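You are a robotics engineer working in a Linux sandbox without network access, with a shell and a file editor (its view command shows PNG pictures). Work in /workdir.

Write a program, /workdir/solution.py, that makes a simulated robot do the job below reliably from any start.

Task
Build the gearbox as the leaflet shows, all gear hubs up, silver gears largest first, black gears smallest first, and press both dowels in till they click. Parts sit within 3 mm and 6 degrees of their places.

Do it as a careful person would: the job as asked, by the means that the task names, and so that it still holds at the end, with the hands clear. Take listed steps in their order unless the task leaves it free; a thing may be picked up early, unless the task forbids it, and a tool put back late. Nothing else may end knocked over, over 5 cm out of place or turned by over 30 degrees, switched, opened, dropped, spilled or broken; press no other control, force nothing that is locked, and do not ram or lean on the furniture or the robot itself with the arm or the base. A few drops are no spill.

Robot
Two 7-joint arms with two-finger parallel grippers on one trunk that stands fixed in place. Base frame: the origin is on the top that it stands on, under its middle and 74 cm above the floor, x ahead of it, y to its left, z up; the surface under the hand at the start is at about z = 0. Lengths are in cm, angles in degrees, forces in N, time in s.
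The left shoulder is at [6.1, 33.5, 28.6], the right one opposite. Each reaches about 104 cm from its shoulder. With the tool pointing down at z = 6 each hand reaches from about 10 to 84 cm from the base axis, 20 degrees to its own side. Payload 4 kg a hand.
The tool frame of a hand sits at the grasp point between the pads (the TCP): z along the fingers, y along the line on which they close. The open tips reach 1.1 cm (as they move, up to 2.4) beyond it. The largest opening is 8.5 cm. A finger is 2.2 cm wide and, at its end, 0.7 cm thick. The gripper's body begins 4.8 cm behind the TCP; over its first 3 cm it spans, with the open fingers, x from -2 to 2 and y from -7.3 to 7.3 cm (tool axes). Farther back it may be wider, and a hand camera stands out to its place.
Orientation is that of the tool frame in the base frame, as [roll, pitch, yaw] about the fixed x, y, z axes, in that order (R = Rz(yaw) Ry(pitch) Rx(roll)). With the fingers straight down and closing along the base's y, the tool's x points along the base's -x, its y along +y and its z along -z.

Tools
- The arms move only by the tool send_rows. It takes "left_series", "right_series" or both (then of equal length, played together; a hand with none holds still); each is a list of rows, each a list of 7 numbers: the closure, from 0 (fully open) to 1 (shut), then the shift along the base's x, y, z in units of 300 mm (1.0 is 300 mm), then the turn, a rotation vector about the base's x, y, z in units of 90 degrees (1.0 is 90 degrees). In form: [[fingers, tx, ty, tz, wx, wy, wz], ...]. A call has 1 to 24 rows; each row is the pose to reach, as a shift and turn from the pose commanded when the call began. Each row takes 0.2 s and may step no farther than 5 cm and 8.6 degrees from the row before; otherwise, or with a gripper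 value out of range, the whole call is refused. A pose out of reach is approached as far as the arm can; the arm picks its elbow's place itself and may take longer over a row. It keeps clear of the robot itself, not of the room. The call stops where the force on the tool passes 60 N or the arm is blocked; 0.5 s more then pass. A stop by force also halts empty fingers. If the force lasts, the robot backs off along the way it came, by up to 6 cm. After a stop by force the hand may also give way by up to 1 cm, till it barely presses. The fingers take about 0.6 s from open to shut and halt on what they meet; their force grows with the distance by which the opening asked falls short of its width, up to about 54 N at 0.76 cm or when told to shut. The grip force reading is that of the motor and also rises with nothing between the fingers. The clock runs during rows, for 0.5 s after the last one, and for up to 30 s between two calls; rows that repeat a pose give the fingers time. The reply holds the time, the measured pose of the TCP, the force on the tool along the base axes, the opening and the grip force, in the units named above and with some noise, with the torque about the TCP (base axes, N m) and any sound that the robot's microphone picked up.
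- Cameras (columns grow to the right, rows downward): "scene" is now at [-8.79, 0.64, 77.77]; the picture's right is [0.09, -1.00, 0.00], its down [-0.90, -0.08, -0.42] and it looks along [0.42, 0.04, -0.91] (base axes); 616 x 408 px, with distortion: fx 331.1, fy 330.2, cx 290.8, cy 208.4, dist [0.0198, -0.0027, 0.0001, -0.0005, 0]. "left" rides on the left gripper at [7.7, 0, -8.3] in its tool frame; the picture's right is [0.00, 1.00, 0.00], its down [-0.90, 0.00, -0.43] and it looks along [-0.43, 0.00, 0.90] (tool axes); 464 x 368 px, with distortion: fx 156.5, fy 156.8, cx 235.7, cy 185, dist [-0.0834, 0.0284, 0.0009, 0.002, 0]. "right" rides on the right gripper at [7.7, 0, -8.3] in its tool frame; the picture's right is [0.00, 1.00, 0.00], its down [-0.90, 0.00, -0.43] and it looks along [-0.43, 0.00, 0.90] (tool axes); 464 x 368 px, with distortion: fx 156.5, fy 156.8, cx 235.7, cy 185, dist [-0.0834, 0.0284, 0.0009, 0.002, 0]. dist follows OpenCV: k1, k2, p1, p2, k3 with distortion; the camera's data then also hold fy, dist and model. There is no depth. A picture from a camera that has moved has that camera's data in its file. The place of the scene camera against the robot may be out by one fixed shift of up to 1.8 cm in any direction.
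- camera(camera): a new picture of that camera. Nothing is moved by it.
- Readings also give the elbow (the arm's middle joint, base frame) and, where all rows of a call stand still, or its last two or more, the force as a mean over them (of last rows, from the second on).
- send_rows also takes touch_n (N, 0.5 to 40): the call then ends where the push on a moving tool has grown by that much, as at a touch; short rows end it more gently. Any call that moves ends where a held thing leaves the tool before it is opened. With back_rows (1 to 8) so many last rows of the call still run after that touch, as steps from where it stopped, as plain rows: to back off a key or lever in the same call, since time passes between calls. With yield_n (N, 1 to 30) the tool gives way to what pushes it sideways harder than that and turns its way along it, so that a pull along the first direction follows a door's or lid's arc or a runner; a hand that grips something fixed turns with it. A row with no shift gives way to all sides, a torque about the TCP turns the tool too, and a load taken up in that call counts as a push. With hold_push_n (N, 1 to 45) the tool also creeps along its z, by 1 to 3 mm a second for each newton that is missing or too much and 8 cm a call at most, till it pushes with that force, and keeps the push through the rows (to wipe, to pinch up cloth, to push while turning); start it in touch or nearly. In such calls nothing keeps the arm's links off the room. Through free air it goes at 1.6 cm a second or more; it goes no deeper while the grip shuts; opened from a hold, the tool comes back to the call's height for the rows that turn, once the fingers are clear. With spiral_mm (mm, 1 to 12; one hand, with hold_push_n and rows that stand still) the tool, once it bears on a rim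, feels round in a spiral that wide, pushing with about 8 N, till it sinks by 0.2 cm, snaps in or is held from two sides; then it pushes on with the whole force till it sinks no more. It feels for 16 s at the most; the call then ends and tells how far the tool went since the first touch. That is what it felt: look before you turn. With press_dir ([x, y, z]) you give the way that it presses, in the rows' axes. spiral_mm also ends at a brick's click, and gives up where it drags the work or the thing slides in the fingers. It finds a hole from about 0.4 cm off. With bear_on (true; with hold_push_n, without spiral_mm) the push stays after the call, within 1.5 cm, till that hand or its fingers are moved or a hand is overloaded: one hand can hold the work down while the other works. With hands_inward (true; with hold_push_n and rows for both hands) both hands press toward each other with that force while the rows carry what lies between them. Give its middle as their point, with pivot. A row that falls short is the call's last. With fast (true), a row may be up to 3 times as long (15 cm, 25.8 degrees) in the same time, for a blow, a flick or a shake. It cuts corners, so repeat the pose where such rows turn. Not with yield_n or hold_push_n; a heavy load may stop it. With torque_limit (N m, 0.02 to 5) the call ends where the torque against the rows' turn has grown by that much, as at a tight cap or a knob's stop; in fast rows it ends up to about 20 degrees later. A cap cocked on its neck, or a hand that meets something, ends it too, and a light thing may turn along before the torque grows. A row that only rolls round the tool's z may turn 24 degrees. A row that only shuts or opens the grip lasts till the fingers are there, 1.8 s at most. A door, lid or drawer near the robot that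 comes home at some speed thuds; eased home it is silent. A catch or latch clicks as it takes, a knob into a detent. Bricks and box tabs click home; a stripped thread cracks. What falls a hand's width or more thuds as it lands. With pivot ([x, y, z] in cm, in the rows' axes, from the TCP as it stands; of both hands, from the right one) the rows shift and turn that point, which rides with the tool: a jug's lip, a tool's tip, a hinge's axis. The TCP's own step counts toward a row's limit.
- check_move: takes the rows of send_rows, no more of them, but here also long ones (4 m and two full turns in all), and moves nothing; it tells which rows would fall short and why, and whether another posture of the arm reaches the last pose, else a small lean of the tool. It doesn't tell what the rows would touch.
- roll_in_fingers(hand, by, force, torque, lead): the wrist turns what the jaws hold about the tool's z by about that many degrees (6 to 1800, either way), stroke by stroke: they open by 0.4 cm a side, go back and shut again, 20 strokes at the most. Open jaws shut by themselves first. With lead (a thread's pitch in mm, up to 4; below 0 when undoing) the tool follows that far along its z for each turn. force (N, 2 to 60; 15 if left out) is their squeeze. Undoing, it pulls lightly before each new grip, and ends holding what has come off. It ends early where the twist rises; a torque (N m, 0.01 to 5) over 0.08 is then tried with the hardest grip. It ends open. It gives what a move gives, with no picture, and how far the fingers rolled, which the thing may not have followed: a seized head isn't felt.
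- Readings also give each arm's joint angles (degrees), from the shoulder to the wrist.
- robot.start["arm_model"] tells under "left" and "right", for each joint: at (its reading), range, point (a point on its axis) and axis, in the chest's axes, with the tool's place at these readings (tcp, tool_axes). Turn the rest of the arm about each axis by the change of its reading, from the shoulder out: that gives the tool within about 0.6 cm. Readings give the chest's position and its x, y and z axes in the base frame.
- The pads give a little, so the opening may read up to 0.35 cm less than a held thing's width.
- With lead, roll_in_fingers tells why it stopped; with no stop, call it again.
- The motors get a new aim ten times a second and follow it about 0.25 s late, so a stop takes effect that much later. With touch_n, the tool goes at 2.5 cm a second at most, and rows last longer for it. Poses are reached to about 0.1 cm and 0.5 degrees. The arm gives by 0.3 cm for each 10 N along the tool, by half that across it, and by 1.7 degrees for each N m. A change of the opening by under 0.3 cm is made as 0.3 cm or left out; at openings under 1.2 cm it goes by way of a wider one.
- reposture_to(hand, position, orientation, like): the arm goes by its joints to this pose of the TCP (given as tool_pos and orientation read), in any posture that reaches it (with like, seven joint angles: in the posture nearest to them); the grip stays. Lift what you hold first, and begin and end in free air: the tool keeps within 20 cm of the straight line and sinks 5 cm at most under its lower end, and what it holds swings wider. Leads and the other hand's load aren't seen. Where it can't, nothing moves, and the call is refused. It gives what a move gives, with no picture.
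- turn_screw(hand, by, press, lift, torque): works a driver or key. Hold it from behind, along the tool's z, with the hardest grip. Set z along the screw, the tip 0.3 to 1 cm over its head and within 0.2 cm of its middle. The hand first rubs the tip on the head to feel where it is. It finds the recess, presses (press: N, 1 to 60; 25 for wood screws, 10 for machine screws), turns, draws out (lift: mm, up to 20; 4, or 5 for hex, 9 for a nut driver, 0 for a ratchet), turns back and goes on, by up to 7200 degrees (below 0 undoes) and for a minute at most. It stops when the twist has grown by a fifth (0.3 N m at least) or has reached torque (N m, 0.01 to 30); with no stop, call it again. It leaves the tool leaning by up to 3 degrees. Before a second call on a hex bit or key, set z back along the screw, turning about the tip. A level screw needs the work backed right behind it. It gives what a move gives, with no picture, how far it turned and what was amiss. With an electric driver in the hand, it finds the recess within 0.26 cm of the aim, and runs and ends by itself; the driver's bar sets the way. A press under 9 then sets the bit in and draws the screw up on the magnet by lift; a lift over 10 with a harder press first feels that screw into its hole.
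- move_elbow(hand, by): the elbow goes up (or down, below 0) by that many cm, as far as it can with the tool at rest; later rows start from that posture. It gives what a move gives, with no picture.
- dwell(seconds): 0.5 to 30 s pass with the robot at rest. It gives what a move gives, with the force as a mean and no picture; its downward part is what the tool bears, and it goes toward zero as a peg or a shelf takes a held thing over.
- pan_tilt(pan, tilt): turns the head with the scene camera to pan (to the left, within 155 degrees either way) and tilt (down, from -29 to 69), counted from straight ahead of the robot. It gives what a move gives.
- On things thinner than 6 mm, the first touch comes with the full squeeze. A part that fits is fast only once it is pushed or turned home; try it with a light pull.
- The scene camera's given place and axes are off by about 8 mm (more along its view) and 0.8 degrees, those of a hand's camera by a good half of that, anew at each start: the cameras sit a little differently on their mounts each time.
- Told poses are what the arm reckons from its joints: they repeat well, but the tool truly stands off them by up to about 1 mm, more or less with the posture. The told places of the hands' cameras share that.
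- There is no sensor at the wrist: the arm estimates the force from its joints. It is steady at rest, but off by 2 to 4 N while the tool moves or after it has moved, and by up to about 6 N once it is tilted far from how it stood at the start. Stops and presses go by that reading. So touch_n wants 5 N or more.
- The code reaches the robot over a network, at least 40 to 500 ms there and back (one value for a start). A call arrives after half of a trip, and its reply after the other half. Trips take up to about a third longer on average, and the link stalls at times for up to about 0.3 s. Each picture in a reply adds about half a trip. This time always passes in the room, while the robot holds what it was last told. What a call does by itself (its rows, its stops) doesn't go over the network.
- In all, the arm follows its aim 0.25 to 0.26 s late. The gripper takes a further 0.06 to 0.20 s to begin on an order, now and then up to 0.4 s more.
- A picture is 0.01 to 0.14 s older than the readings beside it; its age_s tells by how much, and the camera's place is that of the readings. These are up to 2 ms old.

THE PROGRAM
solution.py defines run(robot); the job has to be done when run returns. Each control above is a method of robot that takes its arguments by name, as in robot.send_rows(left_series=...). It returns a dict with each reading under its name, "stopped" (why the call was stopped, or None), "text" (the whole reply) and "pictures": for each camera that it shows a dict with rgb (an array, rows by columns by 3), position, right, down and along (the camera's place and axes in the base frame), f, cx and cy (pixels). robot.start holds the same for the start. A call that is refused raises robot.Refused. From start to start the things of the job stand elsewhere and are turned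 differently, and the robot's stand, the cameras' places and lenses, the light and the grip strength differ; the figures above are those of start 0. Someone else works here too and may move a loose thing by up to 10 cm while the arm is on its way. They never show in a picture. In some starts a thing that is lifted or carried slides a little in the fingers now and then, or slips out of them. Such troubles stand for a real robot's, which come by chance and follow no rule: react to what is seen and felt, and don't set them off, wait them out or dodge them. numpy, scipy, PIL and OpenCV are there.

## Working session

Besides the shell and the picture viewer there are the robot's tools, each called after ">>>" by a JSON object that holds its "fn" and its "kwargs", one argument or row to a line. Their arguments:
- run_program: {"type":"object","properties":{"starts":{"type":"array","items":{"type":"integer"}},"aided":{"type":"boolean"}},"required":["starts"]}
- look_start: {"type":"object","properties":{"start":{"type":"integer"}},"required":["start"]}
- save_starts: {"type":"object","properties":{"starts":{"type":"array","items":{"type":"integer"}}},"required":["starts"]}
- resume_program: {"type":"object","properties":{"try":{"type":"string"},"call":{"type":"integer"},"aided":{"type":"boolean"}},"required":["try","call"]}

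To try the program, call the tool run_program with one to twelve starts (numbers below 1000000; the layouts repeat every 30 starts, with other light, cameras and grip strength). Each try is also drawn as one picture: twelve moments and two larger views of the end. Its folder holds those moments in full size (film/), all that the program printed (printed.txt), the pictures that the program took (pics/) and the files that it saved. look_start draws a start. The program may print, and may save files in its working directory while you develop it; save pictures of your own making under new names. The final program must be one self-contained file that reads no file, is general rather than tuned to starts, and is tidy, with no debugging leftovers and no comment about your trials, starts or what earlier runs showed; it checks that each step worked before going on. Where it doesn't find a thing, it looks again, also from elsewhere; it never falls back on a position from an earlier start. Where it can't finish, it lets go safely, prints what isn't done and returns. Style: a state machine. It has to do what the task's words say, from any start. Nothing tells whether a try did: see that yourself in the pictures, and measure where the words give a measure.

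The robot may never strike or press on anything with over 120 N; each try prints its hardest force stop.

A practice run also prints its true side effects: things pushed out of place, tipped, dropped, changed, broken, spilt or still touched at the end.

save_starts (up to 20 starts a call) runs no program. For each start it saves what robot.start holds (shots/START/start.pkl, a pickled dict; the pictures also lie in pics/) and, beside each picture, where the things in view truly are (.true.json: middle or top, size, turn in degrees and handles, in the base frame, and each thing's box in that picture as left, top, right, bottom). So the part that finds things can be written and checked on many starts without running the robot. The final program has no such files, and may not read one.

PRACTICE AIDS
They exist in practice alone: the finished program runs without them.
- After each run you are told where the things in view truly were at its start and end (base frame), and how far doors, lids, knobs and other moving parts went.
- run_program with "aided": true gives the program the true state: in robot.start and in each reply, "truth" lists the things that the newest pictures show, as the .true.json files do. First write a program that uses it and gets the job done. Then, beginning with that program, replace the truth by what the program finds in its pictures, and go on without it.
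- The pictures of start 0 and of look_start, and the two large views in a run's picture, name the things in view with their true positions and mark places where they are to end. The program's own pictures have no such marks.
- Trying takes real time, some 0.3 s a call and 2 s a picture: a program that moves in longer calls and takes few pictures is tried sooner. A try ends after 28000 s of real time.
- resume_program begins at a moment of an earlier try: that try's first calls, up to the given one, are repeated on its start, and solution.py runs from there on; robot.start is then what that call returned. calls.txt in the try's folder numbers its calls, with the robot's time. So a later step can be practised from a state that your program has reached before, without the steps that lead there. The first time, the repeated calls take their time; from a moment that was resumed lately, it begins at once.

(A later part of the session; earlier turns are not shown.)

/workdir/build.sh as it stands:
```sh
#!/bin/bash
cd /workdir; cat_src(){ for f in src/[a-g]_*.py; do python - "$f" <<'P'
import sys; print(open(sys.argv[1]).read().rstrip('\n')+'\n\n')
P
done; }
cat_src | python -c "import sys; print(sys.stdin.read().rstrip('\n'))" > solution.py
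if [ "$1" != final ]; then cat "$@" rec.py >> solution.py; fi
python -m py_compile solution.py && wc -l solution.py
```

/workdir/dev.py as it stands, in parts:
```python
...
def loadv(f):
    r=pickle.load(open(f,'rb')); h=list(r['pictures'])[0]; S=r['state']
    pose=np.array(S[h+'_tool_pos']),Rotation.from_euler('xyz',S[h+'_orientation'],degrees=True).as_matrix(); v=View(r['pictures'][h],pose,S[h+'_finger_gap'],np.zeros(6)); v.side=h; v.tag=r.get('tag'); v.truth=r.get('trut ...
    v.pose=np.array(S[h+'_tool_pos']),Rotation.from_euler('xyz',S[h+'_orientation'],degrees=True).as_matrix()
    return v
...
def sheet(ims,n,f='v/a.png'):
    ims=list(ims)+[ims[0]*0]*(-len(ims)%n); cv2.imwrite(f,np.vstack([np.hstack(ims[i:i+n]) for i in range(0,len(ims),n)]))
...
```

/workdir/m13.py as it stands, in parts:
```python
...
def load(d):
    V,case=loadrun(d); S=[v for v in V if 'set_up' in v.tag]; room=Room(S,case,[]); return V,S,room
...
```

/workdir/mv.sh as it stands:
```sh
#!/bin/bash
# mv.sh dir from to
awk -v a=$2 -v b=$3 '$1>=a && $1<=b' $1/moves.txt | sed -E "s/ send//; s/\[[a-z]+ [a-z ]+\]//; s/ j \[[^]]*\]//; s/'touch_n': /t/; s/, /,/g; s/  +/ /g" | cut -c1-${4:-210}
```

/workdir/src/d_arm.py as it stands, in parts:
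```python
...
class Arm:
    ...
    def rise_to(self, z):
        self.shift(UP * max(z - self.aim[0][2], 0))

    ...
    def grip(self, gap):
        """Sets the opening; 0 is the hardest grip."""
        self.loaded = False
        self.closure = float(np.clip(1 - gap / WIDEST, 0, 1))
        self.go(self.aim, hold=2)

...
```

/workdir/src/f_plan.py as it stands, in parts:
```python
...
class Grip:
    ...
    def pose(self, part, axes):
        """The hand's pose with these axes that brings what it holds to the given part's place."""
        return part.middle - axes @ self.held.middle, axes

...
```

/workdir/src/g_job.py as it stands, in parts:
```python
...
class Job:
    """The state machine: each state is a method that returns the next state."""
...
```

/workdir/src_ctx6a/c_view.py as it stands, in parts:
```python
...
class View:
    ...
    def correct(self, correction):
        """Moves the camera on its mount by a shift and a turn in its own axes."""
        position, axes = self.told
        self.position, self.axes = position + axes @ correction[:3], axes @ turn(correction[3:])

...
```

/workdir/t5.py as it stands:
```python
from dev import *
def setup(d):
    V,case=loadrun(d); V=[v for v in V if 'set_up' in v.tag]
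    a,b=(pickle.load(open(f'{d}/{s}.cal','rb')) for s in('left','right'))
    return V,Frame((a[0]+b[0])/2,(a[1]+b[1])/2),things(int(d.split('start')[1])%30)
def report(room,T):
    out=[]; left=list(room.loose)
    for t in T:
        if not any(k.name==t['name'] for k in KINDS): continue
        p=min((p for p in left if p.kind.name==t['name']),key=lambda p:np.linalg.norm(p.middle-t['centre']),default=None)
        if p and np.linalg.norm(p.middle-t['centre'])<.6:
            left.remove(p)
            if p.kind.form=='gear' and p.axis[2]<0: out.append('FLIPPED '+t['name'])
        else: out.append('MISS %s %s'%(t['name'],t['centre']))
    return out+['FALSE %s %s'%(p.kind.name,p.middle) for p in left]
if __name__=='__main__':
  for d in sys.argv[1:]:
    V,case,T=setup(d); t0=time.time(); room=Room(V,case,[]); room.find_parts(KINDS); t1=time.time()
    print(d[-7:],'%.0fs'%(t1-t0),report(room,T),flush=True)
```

>>> {"fn": "run_program", "kwargs": {
  "starts": [160,163,178,165,164,170],
  "aided": true
}}

```text
start 160: the program ran to its end; ended at 3656 s after 1480 calls; force stops 0; side effects: none; picture: runs/035_start160/film.png
truly, at the start (base frame, cm): black mainshaft middle [43.5, -8.7, 6.7], turned -94.0 degrees; silver layshaft middle [43.2, -13.7, 6.0], turned -94.0 degrees; short kick spindle middle [28.5, -23.8, 3.8], turned -103.0 degrees; largest silver gear middle [14.1, 7.1, 0.8], turned -103.0 degrees; large silver gear middle [51.7, 31.3, 0.8], turned -125.0 degrees; medium silver gear middle [13.4, 21.6, 0.8], turned 89.0 degrees; small silver gear middle [42.6, 12.1, 0.8], turned 89.0 degrees; small black gear middle [14.5, -9.5, 0.8], turned 169.0 degrees; medium black gear middle [37.0, 27.5, 0.8], turned 175.0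 degrees; large black gear middle [35.4, 38.9, 0.8], turned 75.0 degrees; kick pinion middle [47.3, -34.8, 0.8], turned 106.0 degrees; kick ratchet middle [1.1, -25.6, 0.5], turned -25.0 degrees; sealed bearing middle [42.6, 6.3, 0.5], turned -8.0 degrees; sealed bearing middle [13.3, -24.7, 0.5], turned 102.0 degrees; hollow dowel middle [31.1, -37.6, 0.6], turned -125.0 degrees; hollow dowel middle [42.2, -4.9, 0.6], turned -59.0 degrees
truly, at the end (base frame, cm): black mainshaft middle [28.5, 1.4, 8.3], turned -18.0 degrees; silver layshaft middle [28.5, -2.8, 7.6], turned -93.0 degrees; short kick spindle middle [26.9, -7.3, 6.1], turned -83.0 degrees; largest silver gear middle [28.5, -2.8, 5.3], turned -6.0 degrees; large silver gear middle [28.5, -2.8, 6.9], turned -108.0 degrees; medium silver gear middle [28.5, -2.8, 8.5], turned 74.0 degrees; small silver gear middle [28.5, -2.8, 10.1], turned 118.0 degrees; small black gear middle [28.5, 1.4, 6.9], turned -101.0 degrees; large black gear middle [28.5, 1.4, 10.1], turned -15.0 degrees; kick pinion middle [26.9, -7.3, 5.3], turned -61.0 degrees; kick ratchet middle [26.9, -7.3, 6.6], turned 140.0 degrees; sealed bearing middle [28.5, 1.4, 11.4], turned 37.0 degrees; sealed bearing middle [28.5, 1.4, 12.4], turned 133.0 degrees; hollow dowel middle [31.1, -37.6, 0.6], turned -125.0 degrees; folded orange t-shirt middle [25.0, 80.8, 2.9], turned -89.0 degrees; folded orange t-shirt middle [24.6, 79.8, 0.9], turned -91.0 degrees
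PICK kick pinion: it is not where it was seen
INSERT largest silver gear: it slipped out of the fingers
HAND_OVER large silver gear: it slipped out of the fingers
PICK hollow dowel: the fingers met something on the way down
ROLL hollow dowel: the fingertips do not bear on it
PRESS sealed bearing: the left arm stopped short: stopped in row 3 (left hand): the held thing left the tool; the commanded pose is now the measured one
PRESS sealed bearing: it is felt 0.89 cm above its place
CHOOSE sealed bearing: it is not in sight
CHOOSE sealed bearing: it is not in sight
CHOOSE sealed bearing: it is not in sight
CHOOSE sealed bearing: it is not in sight
CHOOSE sealed bearing: it is not in sight
CHOOSE sealed bearing: it is not in sight
CHOOSE sealed bearing: it is not in sight
CHOOSE sealed bearing: it is not in sight
CHOOSE sealed bearing: it is not in sight
CHOOSE sealed bearing: it is not in sight
CHOOSE sealed bearing: it is not in sight
CHOOSE sealed bearing: it is not in sight
CHOOSE sealed bearing: it is not in sight
CHOOSE sealed bearing: it is not in sight
CHOOSE sealed bearing: it is not in sight
CHOOSE sealed bearing: it is not in sight
Not fitted: sealed bearing (main), sealed bearing (lay), hollow dowel (near boss), hollow dowel (far boss)
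time 3655.8 calls 1480 pics 498 cpu 5509

start 163: the program ran to its end; ended at 990 s after 443 calls; force stops 0; side effects: none; picture: runs/035_start163/film.png
truly, at the start (base frame, cm): black mainshaft middle [38.5, -25.0, 6.7], turned -90.0 degrees; silver layshaft middle [38.5, -30.0, 6.0], turned -90.0 degrees; short kick spindle middle [18.1, -33.8, 3.8], turned 88.0 degrees; largest silver gear middle [22.4, 32.9, 0.8], turned 72.0 degrees; large silver gear middle [0.3, 10.2, 0.8], turned -118.0 degrees; medium silver gear middle [42.1, -1.4, 0.8], turned -126.0 degrees; small silver gear middle [8.5, 8.6, 0.8], turned 32.0 degrees; small black gear middle [27.5, 21.2, 0.8], turned -135.0 degrees; medium black gear middle [14.6, 31.4, 0.8], turned 106.0 degrees; large black gear middle [40.1, 24.8, 0.8], turned 176.0 degrees; kick pinion middle [16.7, -26.2, 0.8], turned -175.0 degrees; kick ratchet middle [32.7, -32.5, 0.5], turned -92.0 degrees; sealed bearing middle [16.4, -15.7, 0.5], turned 141.0 degrees; sealed bearing middle [12.8, -3.1, 0.5], turned 101.0 degrees; hollow dowel middle [43.3, -26.9, 0.6], turned -28.0 degrees; hollow dowel middle [37.8, -21.8, 0.6], turned -107.0 degrees
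truly, at the end (base frame, cm): black mainshaft middle [28.5, -3.6, 8.3], turned -16.0 degrees; silver layshaft middle [28.5, -7.8, 7.6], turned -117.0 degrees; short kick spindle middle [26.9, -12.3, 6.1], turned 73.0 degrees; largest silver gear middle [28.5, -7.8, 5.3], turned 3.0 degrees; large silver gear middle [28.5, -7.8, 6.9], turned -134.0 degrees; medium silver gear middle [28.5, -7.8, 8.5], turned -66.0 degrees; small silver gear middle [28.5, -7.8, 10.1], turned 104.0 degrees; large black gear middle [28.5, -3.6, 10.1], turned -48.0 degrees; kick pinion middle [26.9, -12.3, 5.3], turned 107.0 degrees; kick ratchet middle [26.9, -12.2, 6.6], turned -32.0 degrees; sealed bearing middle [28.5, -3.6, 11.4], turned 81.0 degrees; sealed bearing middle [28.5, -7.8, 11.4], turned 116.0 degrees; hollow dowel middle [23.4, 0.1, 6.5], turned 159.0 degrees; hollow dowel middle [31.3, -13.1, 6.4], turned 27.0 degrees; folded orange t-shirt middle [25.0, 75.8, 2.9], turned -89.0 degrees; folded orange t-shirt middle [24.6, 74.8, 0.9], turned -91.0 degrees
The gearbox is built.
time 990.0 calls 443 pics 67 cpu 38

start 178: the program ran to its end; ended at 3013 s after 1301 calls; force stops 0; side effects: none; picture: runs/035_start178/film.png
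truly, at the start (base frame, cm): black mainshaft middle [44.4, -32.3, 6.7], turned -107.0 degrees; silver layshaft middle [42.9, -37.1, 6.0], turned -107.0 degrees; short kick spindle middle [18.5, -36.7, 3.8], turned 157.0 degrees; largest silver gear middle [58.9, 19.4, 0.8], turned -70.0 degrees; large silver gear middle [15.3, -3.6, 0.8], turned 19.0 degrees; medium silver gear middle [35.8, 12.2, 0.8], turned -10.0 degrees; small silver gear middle [44.2, 22.2, 0.8], turned 145.0 degrees; small black gear middle [45.6, 7.9, 0.8], turned -70.0 degrees; medium black gear middle [28.6, 15.1, 0.8], turned -132.0 degrees; large black gear middle [17.5, 28.6, 0.8], turned -171.0 degrees; kick pinion middle [25.1, -27.7, 0.8], turned -31.0 degrees; kick ratchet middle [27.9, -42.7, 0.5], turned 96.0 degrees; sealed bearing middle [16.8, -19.1, 0.5], turned 100.0 degrees; sealed bearing middle [46.8, -4.8, 0.5], turned -56.0 degrees; hollow dowel middle [33.0, -22.2, 1.4], turned -72.0 degrees; hollow dowel middle [51.2, -17.6, 0.6], turned 73.0 degrees
truly, at the end (base frame, cm): black mainshaft middle [33.5, -8.6, 8.3], turned -32.0 degrees; silver layshaft middle [33.5, -12.8, 7.6], turned 19.0 degrees; short kick spindle middle [31.9, -17.2, 6.1], turned 142.0 degrees; largest silver gear middle [33.5, -12.8, 5.3], turned 169.0 degrees; large silver gear middle [33.5, -12.8, 6.9], turned 19.0 degrees; medium silver gear middle [33.5, -12.8, 8.5], turned 36.0 degrees; small silver gear middle [33.5, -12.8, 10.1], turned 70.0 degrees; medium black gear middle [33.5, -8.6, 8.5], turned -28.0 degrees; large black gear middle [33.5, -8.6, 10.1], turned -79.0 degrees; kick pinion middle [31.9, -17.3, 5.3], turned -137.0 degrees; kick ratchet middle [31.8, -17.2,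 6.6], turned -152.0 degrees; sealed bearing middle [33.5, -12.8, 11.4], turned -35.0 degrees; sealed bearing middle [33.5, -8.6, 11.4], turned 19.0 degrees; hollow dowel middle [28.4, -4.9, 6.4], turned -93.0 degrees; hollow dowel middle [56.7, 13.2, 0.6], turned 91.0 degrees; folded orange t-shirt middle [30.0, 70.8, 2.9], turned -89.0 degrees
INSERT silver layshaft: it slipped out of the fingers
INSERT kick ratchet: it slipped out of the fingers
INSERT hollow dowel: it slipped out of the fingers
PICK hollow dowel: the fingers closed to 0.00 cm, not to 1.20
HAND_OVER hollow dowel: it slipped out of the fingers
PICK hollow dowel: the fingers closed to 0.00 cm, not to 2.56
CHOOSE hollow dowel: no finger room at it
CHOOSE hollow dowel: no finger room at it
CHOOSE hollow dowel: no finger room at it
CHOOSE hollow dowel: no finger room at it
CHOOSE hollow dowel: no finger room at it
CHOOSE hollow dowel: no finger room at it
CHOOSE hollow dowel: no finger room at it
Not fitted: hollow dowel (far boss)
time 3013.2 calls 1301 pics 372 cpu 373

start 165: the program ran to its end; ended at 1831 s after 759 calls; force stops 0; side effects: none; picture: runs/035_start165/film.png
truly, at the start (base frame, cm): black mainshaft middle [48.1, -27.2, 6.7], turned -101.0 degrees; silver layshaft middle [47.2, -32.1, 6.0], turned -101.0 degrees; short kick spindle middle [37.5, -37.1, 3.8], turned 148.0 degrees; largest silver gear middle [48.2, 15.2, 0.8], turned -92.0 degrees; large silver gear middle [19.1, -4.9, 0.8], turned -86.0 degrees; medium silver gear middle [22.2, 29.9, 0.8], turned -40.0 degrees; small silver gear middle [48.5, 0.6, 0.8], turned -118.0 degrees; small black gear middle [29.8, 42.0, 0.8], turned -56.0 degrees; medium black gear middle [21.3, 16.0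, 0.8], turned -76.0 degrees; large black gear middle [39.4, 21.5, 0.8], turned 149.0 degrees; kick pinion middle [16.3, -36.3, 0.8], turned 160.0 degrees; kick ratchet middle [36.4, -43.6, 0.5], turned -62.0 degrees; sealed bearing middle [25.2, -27.6, 0.5], turned 132.0 degrees; sealed bearing middle [46.3, -19.5, 0.5], turned -9.0 degrees; hollow dowel middle [24.0, -28.0, 1.6], turned 66.0 degrees; hollow dowel middle [25.4, -36.9, 0.6], turned 166.0 degrees
truly, at the end (base frame, cm): black mainshaft middle [33.5, -3.6, 8.3], turned -40.0 degrees; silver layshaft middle [33.5, -7.8, 7.6], turned -116.0 degrees; short kick spindle middle [31.9, -12.3, 6.1], turned -152.0 degrees; largest silver gear middle [33.5, -7.8, 5.3], turned 150.0 degrees; large silver gear middle [33.5, -7.8, 6.9], turned -116.0 degrees; medium silver gear middle [33.5, -7.8, 8.5], turned -116.0 degrees; small silver gear middle [33.5, -7.8, 10.1], turned -58.0 degrees; small black gear middle [33.5, -3.6, 6.9], turned -165.0 degrees; medium black gear middle [33.5, -3.6, 8.5], turned -166.0 degrees; large black gear middle [33.5, -3.6, 10.1], turned -91.0 degrees; kick pinion middle [31.9, -12.3, 5.3], turned 127.0 degrees; kick ratchet middle [31.9, -12.3, 6.6], turned 58.0 degrees; sealed bearing middle [33.5, -3.6, 11.4], turned -168.0 degrees; sealed bearing middle [33.5, -7.8, 11.4], turned 155.0 degrees; hollow dowel middle [18.1, -6.0, 0.6], turned -60.0 degrees; hollow dowel middle [25.4, -36.9, 0.6], turned 166.0 degrees
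PRESS sealed bearing: the right arm stopped short: stopped in row 3 (right hand): the held thing left the tool; the commanded pose is now the measured one
CHOOSE sealed bearing: it is not in sight
CHOOSE sealed bearing: it is not in sight
CHOOSE sealed bearing: it is not in sight
CHOOSE sealed bearing: it is not in sight
CHOOSE sealed bearing: it is not in sight
CHOOSE sealed bearing: it is not in sight
CHOOSE sealed bearing: it is not in sight
CHOOSE sealed bearing: it is not in sight
CHOOSE sealed bearing: it is not in sight
Not fitted: sealed bearing (lay), hollow dowel (near boss), hollow dowel (far boss)
time 1831.1 calls 759 pics 224 cpu 1555

start 164: the program ran to its end; ended at 690 s after 280 calls; force stops 0; side effects: none; picture: runs/035_start164/film.png
truly, at the start (base frame, cm): black mainshaft middle [38.5, -25.0, 6.7], turned -90.0 degrees; silver layshaft middle [38.5, -30.0, 6.0], turned -90.0 degrees; short kick spindle middle [41.9, -15.0, 3.8], turned -144.0 degrees; largest silver gear middle [21.5, 19.1, 0.8], turned -33.0 degrees; large silver gear middle [16.3, 42.4, 0.8], turned 78.0 degrees; medium silver gear middle [51.3, 29.6, 0.8], turned -15.0 degrees; small silver gear middle [43.2, 11.1, 0.8], turned 10.0 degrees; small black gear middle [43.8, -8.5, 0.8], turned -173.0 degrees; medium black gear middle [40.2, 20.3, 0.8], turned 104.0 degrees; large black gear middle [23.4, 30.1, 0.8], turned -116.0 degrees; kick pinion middle [27.9, -41.0, 0.8], turned -83.0 degrees; kick ratchet middle [26.9, -29.4, 0.5], turned -51.0 degrees; sealed bearing middle [8.5, -4.4, 0.5], turned 38.0 degrees; sealed bearing middle [56.8, -41.8, 0.5], turned -41.0 degrees; hollow dowel middle [49.3, -31.7, 0.6], turned 144.0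 degrees; hollow dowel middle [32.3, -33.4, 0.6], turned 40.0 degrees
truly, at the end (base frame, cm): black mainshaft middle [28.5, -3.6, 8.3], turned -16.0 degrees; silver layshaft middle [28.5, -7.8, 7.6], turned -126.0 degrees; short kick spindle middle [26.9, -12.3, 6.1], turned 139.0 degrees; largest silver gear middle [21.5, 19.1, 0.8], turned -33.0 degrees; large silver gear middle [16.3, 42.4, 0.8], turned 78.0 degrees; medium silver gear middle [51.3, 29.6, 0.8], turned -15.0 degrees; small silver gear middle [43.2, 11.1, 0.8], turned 10.0 degrees; small black gear middle [43.8, -8.5, 0.8], turned -173.0 degrees; medium black gear middle [40.2, 20.3, 0.8], turned 104.0 degrees; large black gear middle [23.4, 30.1, 0.8], turned -116.0 degrees; kick pinion middle [21.1, 0.6, 1.9], turned -87.0 degrees; kick ratchet middle [26.9, -29.4, 0.5], turned -51.0 degrees; sealed bearing middle [8.5, -4.4, 0.5], turned 38.0 degrees; sealed bearing middle [56.8, -41.8, 0.5], turned -41.0 degrees; hollow dowel middle [49.3, -31.7, 0.6], turned 144.0 degrees; hollow dowel middle [32.3, -33.4, 0.6], turned 40.0 degrees
PRESS kick pinion: it is felt -0.47 cm above its place
SET_ASIDE kick pinion: it slipped out of the fingers
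SET_ASIDE kick pinion: there is no place to put it down
SET_ASIDE kick pinion: there is no place to put it down
SET_ASIDE kick pinion: there is no place to put it down
SET_ASIDE kick pinion: there is no place to put it down
SET_ASIDE kick pinion: there is no place to put it down
SET_ASIDE kick pinion: there is no place to put it down
SET_ASIDE kick pinion: there is no place to put it down
Not fitted: kick pinion (kick), largest silver gear (lay), kick ratchet (kick), small black gear (main), large silver gear (lay), medium black gear (main), medium silver gear (lay), large black gear (main), small silver gear (lay), sealed bearing (main), sealed bearing (lay), hollow dowel (near boss), hollow dowel (far boss)
time 690.4 calls 280 pics 88 cpu 303

start 170: the program ran to its end; ended at 2106 s after 735 calls; force stops 0; side effects: none; picture: runs/035_start170/film.png
truly, at the start (base frame, cm): black mainshaft middle [44.8, -23.7, 6.7], turned -88.0 degrees; silver layshaft middle [44.9, -28.7, 6.0], turned -88.0 degrees; short kick spindle middle [19.5, -24.4, 3.8], turned 96.0 degrees; largest silver gear middle [34.9, 27.8, 0.8], turned 167.0 degrees; large silver gear middle [52.4, 43.0, 0.8], turned 151.0 degrees; medium silver gear middle [43.3, 31.8, 0.8], turned 161.0 degrees; small silver gear middle [55.9, 28.9, 0.8], turned -106.0 degrees; small black gear middle [26.7, 47.8, 0.8], turned -179.0 degrees; medium black gear middle [7.9, 24.2, 0.8], turned -95.0 degrees; large black gear middle [45.8, 9.1, 0.8], turned -54.0 degrees; kick pinion middle [46.1, -7.6, 0.8], turned -175.0 degrees; kick ratchet middle [28.1, -19.0, 0.5], turned -142.0 degrees; sealed bearing middle [17.2, -29.9, 0.5], turned -59.0 degrees; sealed bearing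 middle [38.9, -17.5, 0.5], turned -158.0 degrees; hollow dowel middle [39.3, -38.8, 0.6], turned 141.0 degrees; hollow dowel middle [30.2, -39.8, 0.6], turned 162.0 degrees
truly, at the end (base frame, cm): black mainshaft middle [38.1, -21.1, 1.1], turned 109.0 degrees; silver layshaft middle [33.5, -2.8, 7.6], turned -29.0 degrees; short kick spindle middle [31.9, -7.3, 6.1], turned 51.0 degrees; largest silver gear middle [34.9, 27.8, 0.8], turned 167.0 degrees; large silver gear middle [52.4, 43.0, 0.8], turned 151.0 degrees; medium silver gear middle [43.3, 31.8, 0.8], turned 161.0 degrees; small silver gear middle [55.9, 28.9, 0.8], turned -106.0 degrees; small black gear middle [26.7, 47.8, 0.8], turned -179.0 degrees; medium black gear middle [7.9, 24.2, 0.8], turned -95.0 degrees; large black gear middle [45.8, 9.1, 0.8], turned -54.0 degrees; kick pinion middle [46.1, -7.6, 0.8], turned -175.0 degrees; kick ratchet middle [28.1, -19.0, 0.5], turned -142.0 degrees; sealed bearing middle [17.2, -29.9, 0.5], turned -59.0 degrees; sealed bearing middle [38.7, -17.1, 0.5], turned -155.0 degrees; hollow dowel middle [39.3, -38.8, 0.6], turned 141.0 degrees; hollow dowel middle [30.2, -39.8, 0.6], turned 162.0 degrees
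INSERT black mainshaft: it slipped out of the fingers
CHOOSE black mainshaft: it is not in sight
CHOOSE black mainshaft: it is not in sight
CHOOSE black mainshaft: it is not in sight
CHOOSE black mainshaft: it is not in sight
CHOOSE black mainshaft: it is not in sight
CHOOSE black mainshaft: it is not in sight
CHOOSE black mainshaft: it is not in sight
CHOOSE black mainshaft: it is not in sight
CHOOSE black mainshaft: it is not in sight
Not fitted: black mainshaft (main), kick pinion (kick), largest silver gear (lay), kick ratchet (kick), small black gear (main), large silver gear (lay), medium black gear (main), medium silver gear (lay), large black gear (main), small silver gear (lay), sealed bearing (main), sealed bearing (lay), hollow dowel (near boss), hollow dowel (far boss)
time 2105.8 calls 735 pics 272 cpu 6549
```

```bash
cd /workdir; for d in 160 165; do echo == $d; n=$(grep -n "left the tool" runs/035_start$d/moves.txt | grep "press" | head -1 | cut -d' ' -f1 | cut -d: -f2); ./mv.sh runs/035_start$d $((n-14)) $((n+2)) 230; done
```

```text
== 160
638 1578.5 press l [28.59,1.15,13.62] [-180,0,-75] F [-1.4,-1.1,2.1] gap 4.25 
639 1579.9 press l [28.54,1.29,19.36] [-180,0,-75] F [-0.3,-2.4,-0.3] gap 4.25 
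640 1581.7 press l [28.54,1.29,19.34] [180,0,-75] F [-0.3,-2.5,-0.3] gap 1.63 
641 1584.0 press.travel l [28.53,1.28,19.23] [180,0,-75] F [-1.0,-2.1,0.3] gap 1.63 
642 1587.1 press l {t8} [28.57,1.18,14.59] [180,0,-75] F [-2.2,-0.8,1.3] gap 1.63 ['stopped in row 3 (left hand)']
643 1588.4 press l [28.6,1.13,14.58] [-180,0,-75] F [-2.6,0.4,6.5] gap 1.63 
644 1589.8 press l [28.56,1.09,14.45] [-180,0,-75] F [-3.4,1.9,12.8] gap 1.63 
645 1591.1 press l [28.57,1.14,14.33] [-180,0,-75] F [-4.2,2.0,16.8] gap 1.63 
646 1592.5 press l [28.55,1.13,14.33] [-180,0,-75] F [-4.4,3.2,24.6] gap 1.63 
647 1593.8 press l [28.55,1.13,14.33] [-180,0,-75] F [-4.6,3.6,26.9] gap 1.63 
648 1595.2 press l [28.53,1.12,14.33] [-180,0,-75] F [-4.0,4.3,30.8] gap 1.67 
649 1596.5 press l [28.53,1.14,14.32] [-180,0,-75] F [-4.6,4.1,34.8] gap 1.67 
650 1598.4 press l [28.43,1.1,14.34] [-180,0,-75] F [-3.4,3.0,38.7] gap 1.43 
651 1599.7 press l [28.44,1.1,14.35] [-180,0,-75] F [-3.6,4.5,41.4] gap 1.36 
652 1600.9 press l [28.12,1.45,19.12] [-180,0,-75] F [-0.1,-2.0,-0.7] gap 1.63 ['stopped in row 3 (left hand): the held thing left the tool']
653 1602.6 recover l [28.15,1.42,19.14] [-180,0,-75] F [-0.1,-1.9,-0.8] gap 4.15 
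654 1603.8 survey.tour l [28.19,1.43,22.03] [-180,0,-75] F [-2.7,-1.5,-1.0] gap 4.15 
== 165
336 790.5 press r [33.46,-7.73,15.55] [180,0,90] F [-0.1,3.1,6.9] gap 1.64 
337 791.8 press r [33.54,-7.61,15.58] [180,0,90] F [-1.9,0.7,15.9] gap 1.64 
338 793.1 press r [33.56,-7.57,15.57] [180,0,90] F [-1.9,0.2,22.2] gap 1.68 
339 794.4 press r [33.56,-7.58,15.57] [180,0,90] F [-1.4,0.5,26.3] gap 1.68 
340 795.8 press r [33.56,-7.55,15.49] [180,0,90] F [-2.4,-1.8,28.3] gap 1.68 
341 797.1 press r [33.55,-7.53,15.26] [180,0,90] F [-0.7,-1.2,27.6] gap 1.68 
342 798.4 press r [33.58,-7.52,15.09] [180,0,90] F [-1.8,-3.4,29.4] gap 1.68 
343 799.8 press r [33.51,-7.56,14.97] [180,0,90] F [-1.0,-1.7,29.0] gap 1.68 
344 801.1 press r [33.55,-7.54,14.75] [180,0,90] F [-1.2,-2.3,28.9] gap 1.68 
345 802.4 press r [33.48,-7.63,14.53] [180,0,90] F [-1.5,-2.3,28.4] gap 1.68 
346 803.8 press r [33.52,-7.6,14.43] [180,0,90] F [-2.7,-1.8,29.4] gap 1.68 
347 805.1 press r [33.49,-7.61,14.38] [180,0,90] F [-1.2,-2.9,32.0] gap 1.68 
348 806.4 press r [33.47,-7.7,14.35] [180,0,90] F [-1.7,-3.0,35.5] gap 1.68 
349 808.4 press r [33.39,-7.7,14.35] [180,0,90] F [-4.6,-3.3,40.7] gap 1.48 
350 809.3 press r [33.14,-7.87,17.79] [180,0,90] F [-0.2,0.5,0.6] gap 1.64 ['stopped in row 3 (right hand): the held thing left the tool']
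351 811.1 recover r [33.17,-7.88,17.76] [-180,0,90] F [-0.1,1.4,1.3] gap 4.25 
352 812.2 survey.tour r [33.18,-7.88,21.99] [180,0,90] F [-0.6,2.3,-0.4] gap 4.25 
```

```bash
cd /workdir && grep "NOTE" runs/035_start160/moves.txt | grep -v "confirm.*(array(\[ *-\?0\.[01]" | awk '$1<640' | sed -E 's/array//g; s/  +/ /g' | cut -c1-200; grep -n "Mishap\|stopped in\|out of reach" runs/035_start160/moves.txt | grep -v "row [0-9]* ([a-z]* hand)'\]\|move" | cut -c1-200 | head
```

```text
74 NOTE found 16
114 NOTE confirm kick pinion [ 47.24 -34.79 0.8 ] -> None
158 NOTE found 13
165 NOTE verify kick pinion [ 44.53 -30.23 0.8 ] [0. 0. 1.] -> (([ 44.53, -30.23, 0.8 ]), ([0., 0., 1.])) [-0.51 -0.28 -0.48 -0.4 ]
235 NOTE found 12
245 NOTE verify largest silver gear [17.06 -2.76 0.8 ] [0. 0. 1.] -> (([17.11, -2.72, 0.8 ]), ([-0., -0., 1.])) [-0.46 -0.47 -0.47 -0.48]
253 NOTE confirm largest silver gear [17.11 -2.72 0.8 ] -> (([ 0. , -0.02, 0. ]), ([0., 0., 1.]))
273 NOTE confirm kick ratchet [ 0.85 -25.6 0.5 ] -> (([ 0.51, -0.13, 0. ]), ([0., 0., 1.]))
306 NOTE confirm large silver gear [51.77 31.32 0.8 ] -> (([ 0. , -0.08, 0. ]), ([-0., -0., -1.]))
361 NOTE found 8
370 NOTE verify large silver gear [42.04 -3.29 0.8 ] [0. 0. 1.] -> (([41.88, -3.34, 0.8 ]), ([-0., -0., 1.])) [-0.38 -0.43 -0.49 -0.48]
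378 NOTE verify hollow dowel [42.21 -4.96 0.6 ] [0.87 0.5 0. ] -> (([43.12, -4.4 , 1.6 ]), ([0.98, 0.2 , 0. ])) [-0.25 0.68]
386 NOTE verify hollow dowel [43.26 -4.65 2.31] [ 0.59 0.78 -0.23] -> (([43.44, -3.92, 1.6 ]), ([0.85, 0.52, 0. ])) [-0.22 -0.26]
389 NOTE verify hollow dowel [14.54 21.11 1.88] [-0.58 0.4 0.71] -> (([14.29, 21.72, 2.8 ]), ([0., 0., 1.])) [0.25 0.46]
397 NOTE verify hollow dowel [43.97 -4.74 2.89] [ 0.06 -0.85 0.53] -> (([43.32, -4.31, 1.6 ]), ([-0.06, -1. , 0. ])) [-0.3 -0.3]
405 NOTE verify hollow dowel [43.76 -2.98 1.74] [ 0.32 -0.68 0.66] -> (([43.53, -2.28, 1.6 ]), ([ 0.46, -0.89, 0. ])) [-0.26 -0.02]
408 NOTE confirm hollow dowel [43.32 -4.31 1.6 ] -> (([-0.21, -0.2 , 0. ]), ([ 0.26, -0.97, 0. ]))
453 NOTE found 8
461 NOTE verify hollow dowel [43.32 -4.31 1.6 ] [-0.06 -1. 0. ] -> (([42.56, -4.8 , 0.9 ]), ([ 0.24, -0.9 , -0.36])) [-0.11 -0.15]
469 NOTE verify hollow dowel [43.39 -4.33 2.36] [-0.57 0.76 -0.32] -> (([43.21, -4.44, 2.2 ]), ([-0.71, 0.7 , 0. ])) [-0.39 -0.33]
477 NOTE verify hollow dowel [41.2 -4.02 1.49] [0.45 0.64 0.63] -> (([41.3 , -4.36, 1.72]), ([0.28, 0.79, 0.55])) [-0.12 -0.29]
487 NOTE verify hollow dowel [ 43.78 -26.68 3.14] [ 1. -0.05 0. ] -> (([ 43.85, -26.8 , 3.2 ]), ([1. , 0.07, 0. ])) [-0.27 -0.05]
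494 NOTE verify hollow dowel [41.36 -4.66 2.11] [0.94 0.34 0.06] -> (([41.61, -4.62, 2.2 ]), ([0.78, 0.63, 0. ])) [-0.24 -0.11]
504 NOTE verify hollow dowel [43.67 -4.34 1.8 ] [ 0.05 -0.88 0.48] -> (([43.59, -3.94, 1.6 ]), ([-0.23, -0.97, 0. ])) [-0.27 -0.28]
552 NOTE found 9
553 NOTE verify hollow dowel [ 31.08 -37.6 0.6 ] [ 0.76 -0.65 0. ] -> (([ 31.08, -37.6 , 0.6 ]), ([ 0.76, -0.65, 0. ])) [-0.35 -0.35]
604 NOTE confirm large black gear [35.53 38.95 0.8 ] -> (([0., 0., 0.]), ([0., 0., 1.]))
200:191 421.8 insert.travel [largest silver gear] r send  [16.99, -2.77, 17.85] [180, 0, 90] F [-1.3, -1.4, -1.8] gap 2.79 foot 15.72 j [53, 13, -20, 119, 6, 49, 14] ['heard: thud', 'stopped in row 14
331:315 722.0 hand_over.travel [large silver gear] l send  [42.05, 2.12, 14.97] [106, 89, 16] F [-0.9, -2.8, 0.2] gap 1.87 foot 14.97 j [-11, 67, -14, 119, -86, 77, 4] ['heard: thud', 'stopped in row 
691:652 1600.9 press [sealed bearing] l send  [28.12, 1.45, 19.12] [-180, 0, -75] F [-0.1, -2.0, -0.7] gap 1.63  j [54, 18, -1, 108, 1, 54, 19] ['stopped in row 3 (left hand): the held thing left the 
```

```bash
cd /workdir && grep "NOTE" runs/035_start164/moves.txt | sed -E 's/array//g; s/  +/ /g' | cut -c1-200; n=$(grep "kick pinion" runs/035_start164/moves.txt | head -1 | cut -d' ' -f1); ./mv.sh runs/035_start164 $((n+3)) $((n+32)) 190
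```

```text
74 NOTE found 16
78 NOTE confirm short kick spindle [ 41.96 -15.11 3.75] -> (([-0.05, 0.04, 0. ]), ([0., 0., 1.]))
90 NOTE confirm silver layshaft [ 38.58 -30.02 5.95] -> (([-0.09, -0.03, 0. ]), ([0., 0., 1.]))
102 NOTE confirm black mainshaft [ 38.59 -25.1 6.65] -> (([0.03, 0. , 0. ]), ([0., 0., 1.]))
116 NOTE confirm kick pinion [ 27.86 -41. 0.8 ] -> (([-0.04, -0.02, 0. ]), ([0., 0., 1.]))
174 NOTE found 12
183 NOTE verify kick pinion [21.18 0.12 2.02] [ 0.8 -0.07 0.6 ] -> (([20.65, 0.1 , 2.18]), ([-0.97, 0.13, -0.21])) [-0.22 -0.11 -0.18 -0.32]
195 NOTE verify kick pinion [20.83 -0.26 3.12] [ 0.9 -0.21 0.38] -> (([21.3 , -0.05, 1.65]), ([-0., -0., -1.])) [-0.18 -0.05 -0.18 -0.22]
199 NOTE confirm kick pinion [20.65 0.1 2.18] -> (([0.01, 0.17, 0. ]), ([-0.98, 0. , -0.21]))
249 NOTE found 12
258 NOTE verify kick pinion [20.78 0.35 1.83] [-0.8 0.03 -0.6 ] -> (([21.04, 0.42, 2.47]), ([ 0.79, -0.09, 0.61])) [-0.16 -0.2 -0.21 -0.33]
265 NOTE verify kick pinion [20.87 0.22 2.96] [ 0.81 -0.05 0.59] -> (([21.12, 0.39, 2.15]), ([-1. , 0. , -0.08])) [-0.23 -0. -0.37 -0.3 ]
273 NOTE confirm kick pinion [21.12 0.39 2.15] -> (([0., 0., 0.]), ([-1. , 0. , -0.08]))
116 PIC 37 pick
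116 NOTE confirm kick pinion [ 27.86 -41. 0.8 ] -> (array([-0.04,-0.02, 0. ]),array([0.,0.,1.]))
117 240.9 pick r [28.04,-41.12,5.2] [180,12,-15] F [-0.5,0.2,1.1] gap 4.67 
118 243.0 pick r {t8} [28.0,-41.07,2.62] [180,12,-15] F [0.3,0.8,1.5] gap 4.67 
119 244.6 pick.take_hold r [28.01,-41.08,2.64] [-180,12,-15] F [0.3,0.7,1.6] gap 3.67 
120 249.5 insert.travel r [40.21,-12.19,13.91] [180,12,60] F [0.0,1.2,-2.0] gap 3.67 foot 11.30 
121 PIC 38 insert.has_slid
122 253.2 insert.travel r [27.01,-12.12,13.82] [180,12,60] F [2.2,-0.7,-1.2] gap 3.67 foot 11.21 
123 256.3 insert r {t8} [27.01,-12.15,8.77] [-180,12,60] F [-2.5,-0.1,3.1] gap 3.67 foot 6.17 
124 258.2 press r [26.99,-12.16,8.76] [180,12,60] F [-0.2,0.4,0.2] gap 4.64 
125 259.5 press r [27.02,-12.11,15.48] [180,12,60] F [-0.1,0.4,0.2] gap 4.64 
126 261.1 press r [27.02,-12.11,15.47] [180,12,60] F [-0.2,0.4,0.2] gap 1.56 
127 263.6 press.travel r [26.92,-12.25,15.38] [180,0,60] F [0.7,0.6,-0.1] gap 1.56 
128 267.6 press r {t8} [26.97,-12.28,8.09] [180,0,60] F [-0.8,0.5,1.3] gap 1.56 
129 268.8 press r [26.94,-12.29,15.38] [-180,0,60] F [0.5,1.1,-1.7] gap 1.56 
130 270.5 recover r [26.94,-12.29,15.38] [-180,0,60] F [0.6,1.2,-1.7] gap 4.64 
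131 271.7 survey.tour r [26.93,-12.29,22.04] [-180,0,60] F [0.6,-0.5,-1.7] gap 4.64 
132 273.4 survey.tour r [26.93,-12.28,22.02] [-180,0,60] F [0.6,-0.5,-1.7] gap 0.0 
133 276.1 survey.tour.look_from r [11.05,-8.04,22.0] [-180,20,80] F [2.3,0.7,0.2] gap 0.0 
134 PIC 39 survey.tour.look_from
135 279.9 survey.tour.look_from r [26.02,-2.01,22.0] [180,0,0] F [-1.7,0.3,-1.2] gap 0.0 
136 PIC 40 survey.tour.look_from
137 283.0 survey.tour.look_from r [44.04,-12.04,22.0] [180,0,0] F [-0.9,0.9,-1.1] gap 0.0 
138 PIC 41 survey.tour.look_from
139 286.8 survey.tour.look_from r [15.91,-23.77,21.99] [180,0,0] F [0.7,0.3,0.2] gap 0.0 
140 PIC 42 survey.tour.look_from
141 289.5 survey.tour.look_from r [29.86,-23.85,21.97] [180,0,0] F [-2.3,1.0,-0.4] gap 0.0 
142 PIC 43 survey.tour.look_from
143 293.0 survey.tour.look_from r [48.0,-40.01,21.93] [-180,0,65] F [-1.1,1.4,-0.7] gap 0.0 
144 PIC 44 survey.tour.look_from
145 296.8 survey.tour.look_from r [22.04,-33.01,21.97] [180,25,0] F [0.5,0.0,-2.4] gap 0.0 
```

```bash
cd /workdir && cat > u10.py <<'E'
from tp import *
d=sys.argv[1]; name=sys.argv[2]; ids=list(map(int,sys.argv[3:])); ims=[]
for i in ids:
    v=loadv(f'{d}/p{i:03d}.pkl'); v.correct(pickle.load(open(f'{d}/{v.side}.cal','rb'))[2])
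    print(i,v.tag,v.pose[0],[{k:t[k] for k in('centre','tilt') if k in t} for t in v.truth if t['name']==name])
    ims.append(cv2.resize(gam(v.colour),None,fx=1.3,fy=1.3))
sheet(ims,2)
E
python u10.py runs/035_start164 "kick pinion" 37 38 39 40; grep -E "^12[0-8] " runs/035_start164/moves.txt | cut -c1-260
```

```text
37 pick [ 27.99 -41.1    5.74] [{'centre': [27.9, -41.0, 0.8], 'tilt': 0}]
38 insert.has_slid [ 40.21 -12.19  13.91] [{'centre': [40.1, -12.3, 12.1], 'tilt': 0}]
39 survey.tour.look_from [11.05 -8.04 22.  ] [{'centre': [21.0, -0.1, 1.9], 'tilt': 86}]
40 survey.tour.look_from [26.02 -2.01 22.  ] [{'centre': [21.0, -0.1, 1.9], 'tilt': 86}]
120 249.5 insert.travel [kick pinion] r send  [40.21, -12.19, 13.91] [180, 12, 60] F [0.0, 1.2, -2.0] gap 3.67 foot 11.30 j [42, 31, 10, 99, 0, 61, 27] 
121 PIC 38 insert.has_slid
122 253.2 insert.travel [kick pinion] r send  [27.01, -12.12, 13.82] [180, 12, 60] F [2.2, -0.7, -1.2] gap 3.67 foot 11.21 j [54, 21, 8, 118, 0, 53, 15] 
123 256.3 insert [kick pinion] r send {'touch_n': 8} [27.01, -12.15, 8.77] [-180, 12, 60] F [-2.5, -0.1, 3.1] gap 3.67 foot 6.17 j [53, 28, 8, 121, -1, 44, 15] 
124 258.2 press [kick pinion] r send  [26.99, -12.16, 8.76] [180, 12, 60] F [-0.2, 0.4, 0.2] gap 4.64  j [53, 28, 8, 121, -1, 43, 15] 
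125 259.5 press [kick pinion] r send  [27.02, -12.11, 15.48] [180, 12, 60] F [-0.1, 0.4, 0.2] gap 4.64  j [53, 19, 8, 116, 1, 56, 14] 
126 261.1 press [kick pinion] r send  [27.02, -12.11, 15.47] [180, 12, 60] F [-0.2, 0.4, 0.2] gap 1.56  j [53, 19, 8, 116, 1, 56, 14] 
127 263.6 press.travel [kick pinion] r send  [26.92, -12.25, 15.38] [180, 0, 60] F [0.7, 0.6, -0.1] gap 1.56  j [51, 12, 7, 126, -2, 42, 17] 
128 267.6 press [kick pinion] r send {'touch_n': 8} [26.97, -12.28, 8.09] [180, 0, 60] F [-0.8, 0.5, 1.3] gap 1.56  j [49, 22, 5, 132, -4, 26, 20] 
```

View /workdir/v/a.png

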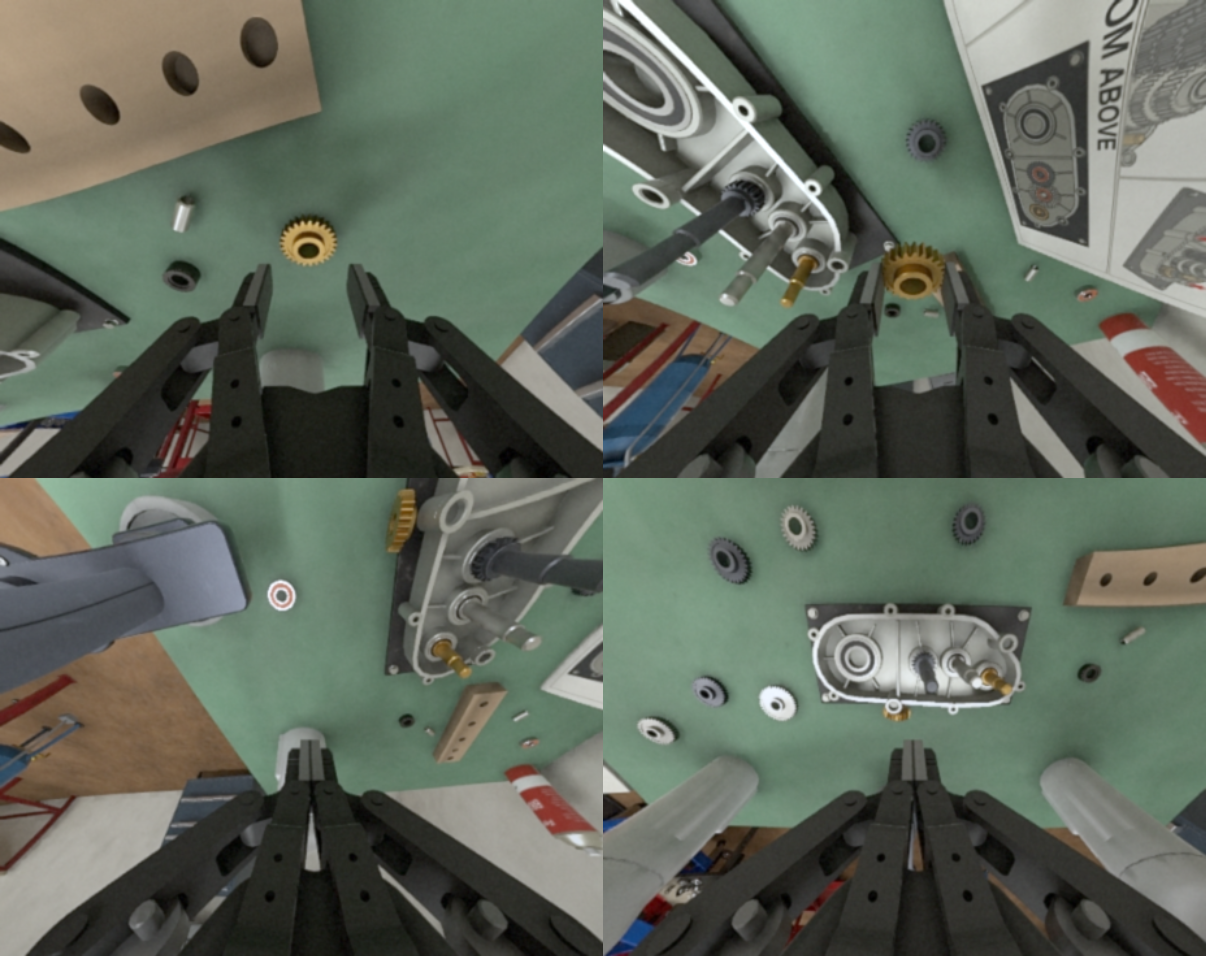

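```bash
cd /workdir && grep "heard" runs/035_start164/moves.txt | cut -c1-120,200-330 | head; ls runs/035_start164/film; sed -n 120,135p runs/035_start164/calls.txt; ./mv.sh runs/035_start164 199 206 230;  ./mv.sh runs/035_start164 273 282 230
```

```text
00_0s.png
01_30s.png
02_57s.png
03_83s.png
04_112s.png
05_142s.png
06_193s.png
07_241s.png
08_303s.png
09_428s.png
10_533s.png
11_690s.png
120 249.5 s send_rows
121 249.6 s camera
122 253.2 s send_rows
123 256.3 s send_rows
124 258.2 s send_rows
125 259.5 s send_rows
126 261.1 s send_rows
127 263.6 s send_rows
128 267.6 s send_rows
129 268.8 s send_rows
130 270.5 s send_rows
131 271.7 s send_rows
132 273.4 s send_rows
133 276.1 s send_rows
134 276.2 s camera
135 279.9 s send_rows
199 PIC 63 pick
199 NOTE confirm kick pinion [20.65 0.1 2.18] -> (array([0.01,0.17,0. ]),array([-0.98, 0. ,-0.21]))
200 466.7 pick r [20.62,0.26,7.54] [180,0,-180] F [-0.5,0.6,2.4] gap 4.67 
201 469.0 pick r {t8} [20.63,0.27,4.47] [180,0,-180] F [-0.7,-0.2,1.0] gap 4.67 
202 470.6 pick.take_hold r [20.65,0.31,4.74] [180,0,-180] F [-1.7,-1.2,5.2] gap 3.37 
203 472.2 set_aside.travel r [20.66,0.31,11.06] [180,0,-180] F [-1.5,1.2,-1.3] gap 0.0 foot 8.93 ['stopped in row 2 (right hand): the held thing left the tool']
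204 473.8 recover r [20.65,0.3,11.05] [180,0,180] F [-1.0,0.8,-0.7] gap 4.73 
205 475.2 survey.tour r [20.63,0.28,22.02] [180,0,180] F [-0.6,0.9,-1.6] gap 4.73 
206 476.9 survey.tour r [20.63,0.29,22.0] [180,0,180] F [-0.6,0.9,-1.5] gap 0.0 
273 PIC 88 pick
273 NOTE confirm kick pinion [21.12 0.39 2.15] -> (array([0.,0.,0.]),array([-1. , 0. ,-0.08]))
274 674.9 pick r [21.03,0.38,7.47] [180,0,0] F [0.5,0.8,0.2] gap 4.67 
275 677.1 pick r {t8} [21.04,0.35,4.45] [180,0,0] F [-1.8,0.7,0.7] gap 4.67 
276 678.8 pick.take_hold r [21.04,0.38,4.49] [180,0,0] F [-1.8,0.8,0.7] gap 3.55 
277 680.5 finish r {t8} [21.04,0.37,4.5] [180,0,0] F [-1.2,0.2,0.5] gap 3.55 foot 2.25 ['stopped in row 1 (right hand)']
278 682.0 finish r [21.04,0.37,4.49] [180,0,0] F [-1.1,0.5,0.0] gap 4.73 
279 687.7 finish.park.travel r [31.57,-48.54,20.36] [-180,0,-30] F [-0.3,2.7,0.2] gap 4.73 
280 690.4 finish.park.travel r [29.95,-58.01,31.99] [-180,0,-35] F [-0.2,1.4,-1.6] gap 4.73 
```

```bash
cd /workdir && cat > x3.py <<'E'

def _run(s):
    R=s.robot; arm=s.arms[1]; arm.closure=1.0
    def show(tag):
        T=R.camera(camera='scene')['truth']; T=T['things'] if isinstance(T,dict) else T
        T2=R.camera(camera='right')['truth']; T+=T2['things'] if isinstance(T2,dict) else T2
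        print(tag,arm.position,arm.gap,arm.force,[(t['centre'],t.get('tilt')) for t in T if t['name']=='kick pinion'])
    show('start')
    arm.grip(4.7); show('open')
    arm.rise_to(15.48); show('risen')
Job.run=_run
E
./build.sh x3.py
```

```text
1946 solution.py
```

>>> {"fn": "resume_program", "kwargs": {
  "try": "035_start164",
  "call": 123,
  "aided": true
}}

```text
start 164: the program ran to its end; ended at 261 s after 8 calls; force stops 0; side effects: none; picture: runs/036_start164/film.png
truly, at the start (base frame, cm): black mainshaft middle [38.5, -25.0, 6.7], turned -90.0 degrees; silver layshaft middle [38.5, -30.0, 6.0], turned -90.0 degrees; short kick spindle middle [41.9, -15.0, 3.8], turned -144.0 degrees; largest silver gear middle [21.5, 19.1, 0.8], turned -33.0 degrees; large silver gear middle [16.3, 42.4, 0.8], turned 78.0 degrees; medium silver gear middle [51.3, 29.6, 0.8], turned -15.0 degrees; small silver gear middle [43.2, 11.1, 0.8], turned 10.0 degrees; small black gear middle [43.8, -8.5, 0.8], turned -173.0 degrees; medium black gear middle [40.2, 20.3, 0.8], turned 104.0 degrees; large black gear middle [23.4, 30.1, 0.8], turned -116.0 degrees; kick pinion middle [27.9, -41.0, 0.8], turned -83.0 degrees; kick ratchet middle [26.9, -29.4, 0.5], turned -51.0 degrees; sealed bearing middle [8.5, -4.4, 0.5], turned 38.0 degrees; sealed bearing middle [56.8, -41.8, 0.5], turned -41.0 degrees; hollow dowel middle [49.3, -31.7, 0.6], turned 144.0 degrees; hollow dowel middle [32.3, -33.4, 0.6], turned 40.0 degrees
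truly, at the end (base frame, cm): black mainshaft middle [28.5, -3.6, 8.3], turned -16.0 degrees; silver layshaft middle [28.5, -7.8, 7.6], turned -126.0 degrees; short kick spindle middle [26.9, -12.3, 6.1], turned 145.0 degrees; largest silver gear middle [21.5, 19.1, 0.8], turned -33.0 degrees; large silver gear middle [16.3, 42.4, 0.8], turned 78.0 degrees; medium silver gear middle [51.3, 29.6, 0.8], turned -15.0 degrees; small silver gear middle [43.2, 11.1, 0.8], turned 10.0 degrees; small black gear middle [43.8, -8.5, 0.8], turned -173.0 degrees; medium black gear middle [40.2, 20.3, 0.8], turned 104.0 degrees; large black gear middle [23.4, 30.1, 0.8], turned -116.0 degrees; kick pinion middle [26.9, -12.3, 5.3], turned -70.0 degrees; kick ratchet middle [26.9, -29.4, 0.5], turned -51.0 degrees; sealed bearing middle [8.5, -4.4, 0.5], turned 38.0 degrees; sealed bearing middle [56.8, -41.8, 0.5], turned -41.0 degrees; hollow dowel middle [49.3, -31.7, 0.6], turned 144.0 degrees; hollow dowel middle [32.3, -33.4, 0.6], turned 40.0 degrees
start [ 26.99 -12.16   8.77] 3.67 [-2.5 -0.1  3.1] [([26.9, -12.3, 6.6], 3), ([26.9, -12.3, 6.6], 3)]
open [ 26.98 -12.17   8.76] 4.64 [-0.3  0.4  0.1] [([26.9, -12.3, 5.3], 0), ([26.9, -12.3, 5.3], 0)]
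risen [ 27.05 -12.16  15.35] 4.64 [-1.3  0.6 -0.1] [([26.9, -12.3, 5.3], 0), ([26.9, -12.3, 5.3], 0)]
time 260.3 calls 8 pics 6 cpu 1
```

```bash
cd /workdir && cat > x3.py <<'E'

def _run(s):
    R=s.robot; arm=s.arms[1]
    T=R.camera(camera='scene')['truth']; T=T['things'] if isinstance(T,dict) else T
    print(arm.position,arm.gap,arm.force,[(t['centre'],t.get('tilt')) for t in T if t['name']=='kick pinion'])
    R.camera(camera='right')
Job.run=_run
E
./build.sh x3.py
```

```text
1942 solution.py
```

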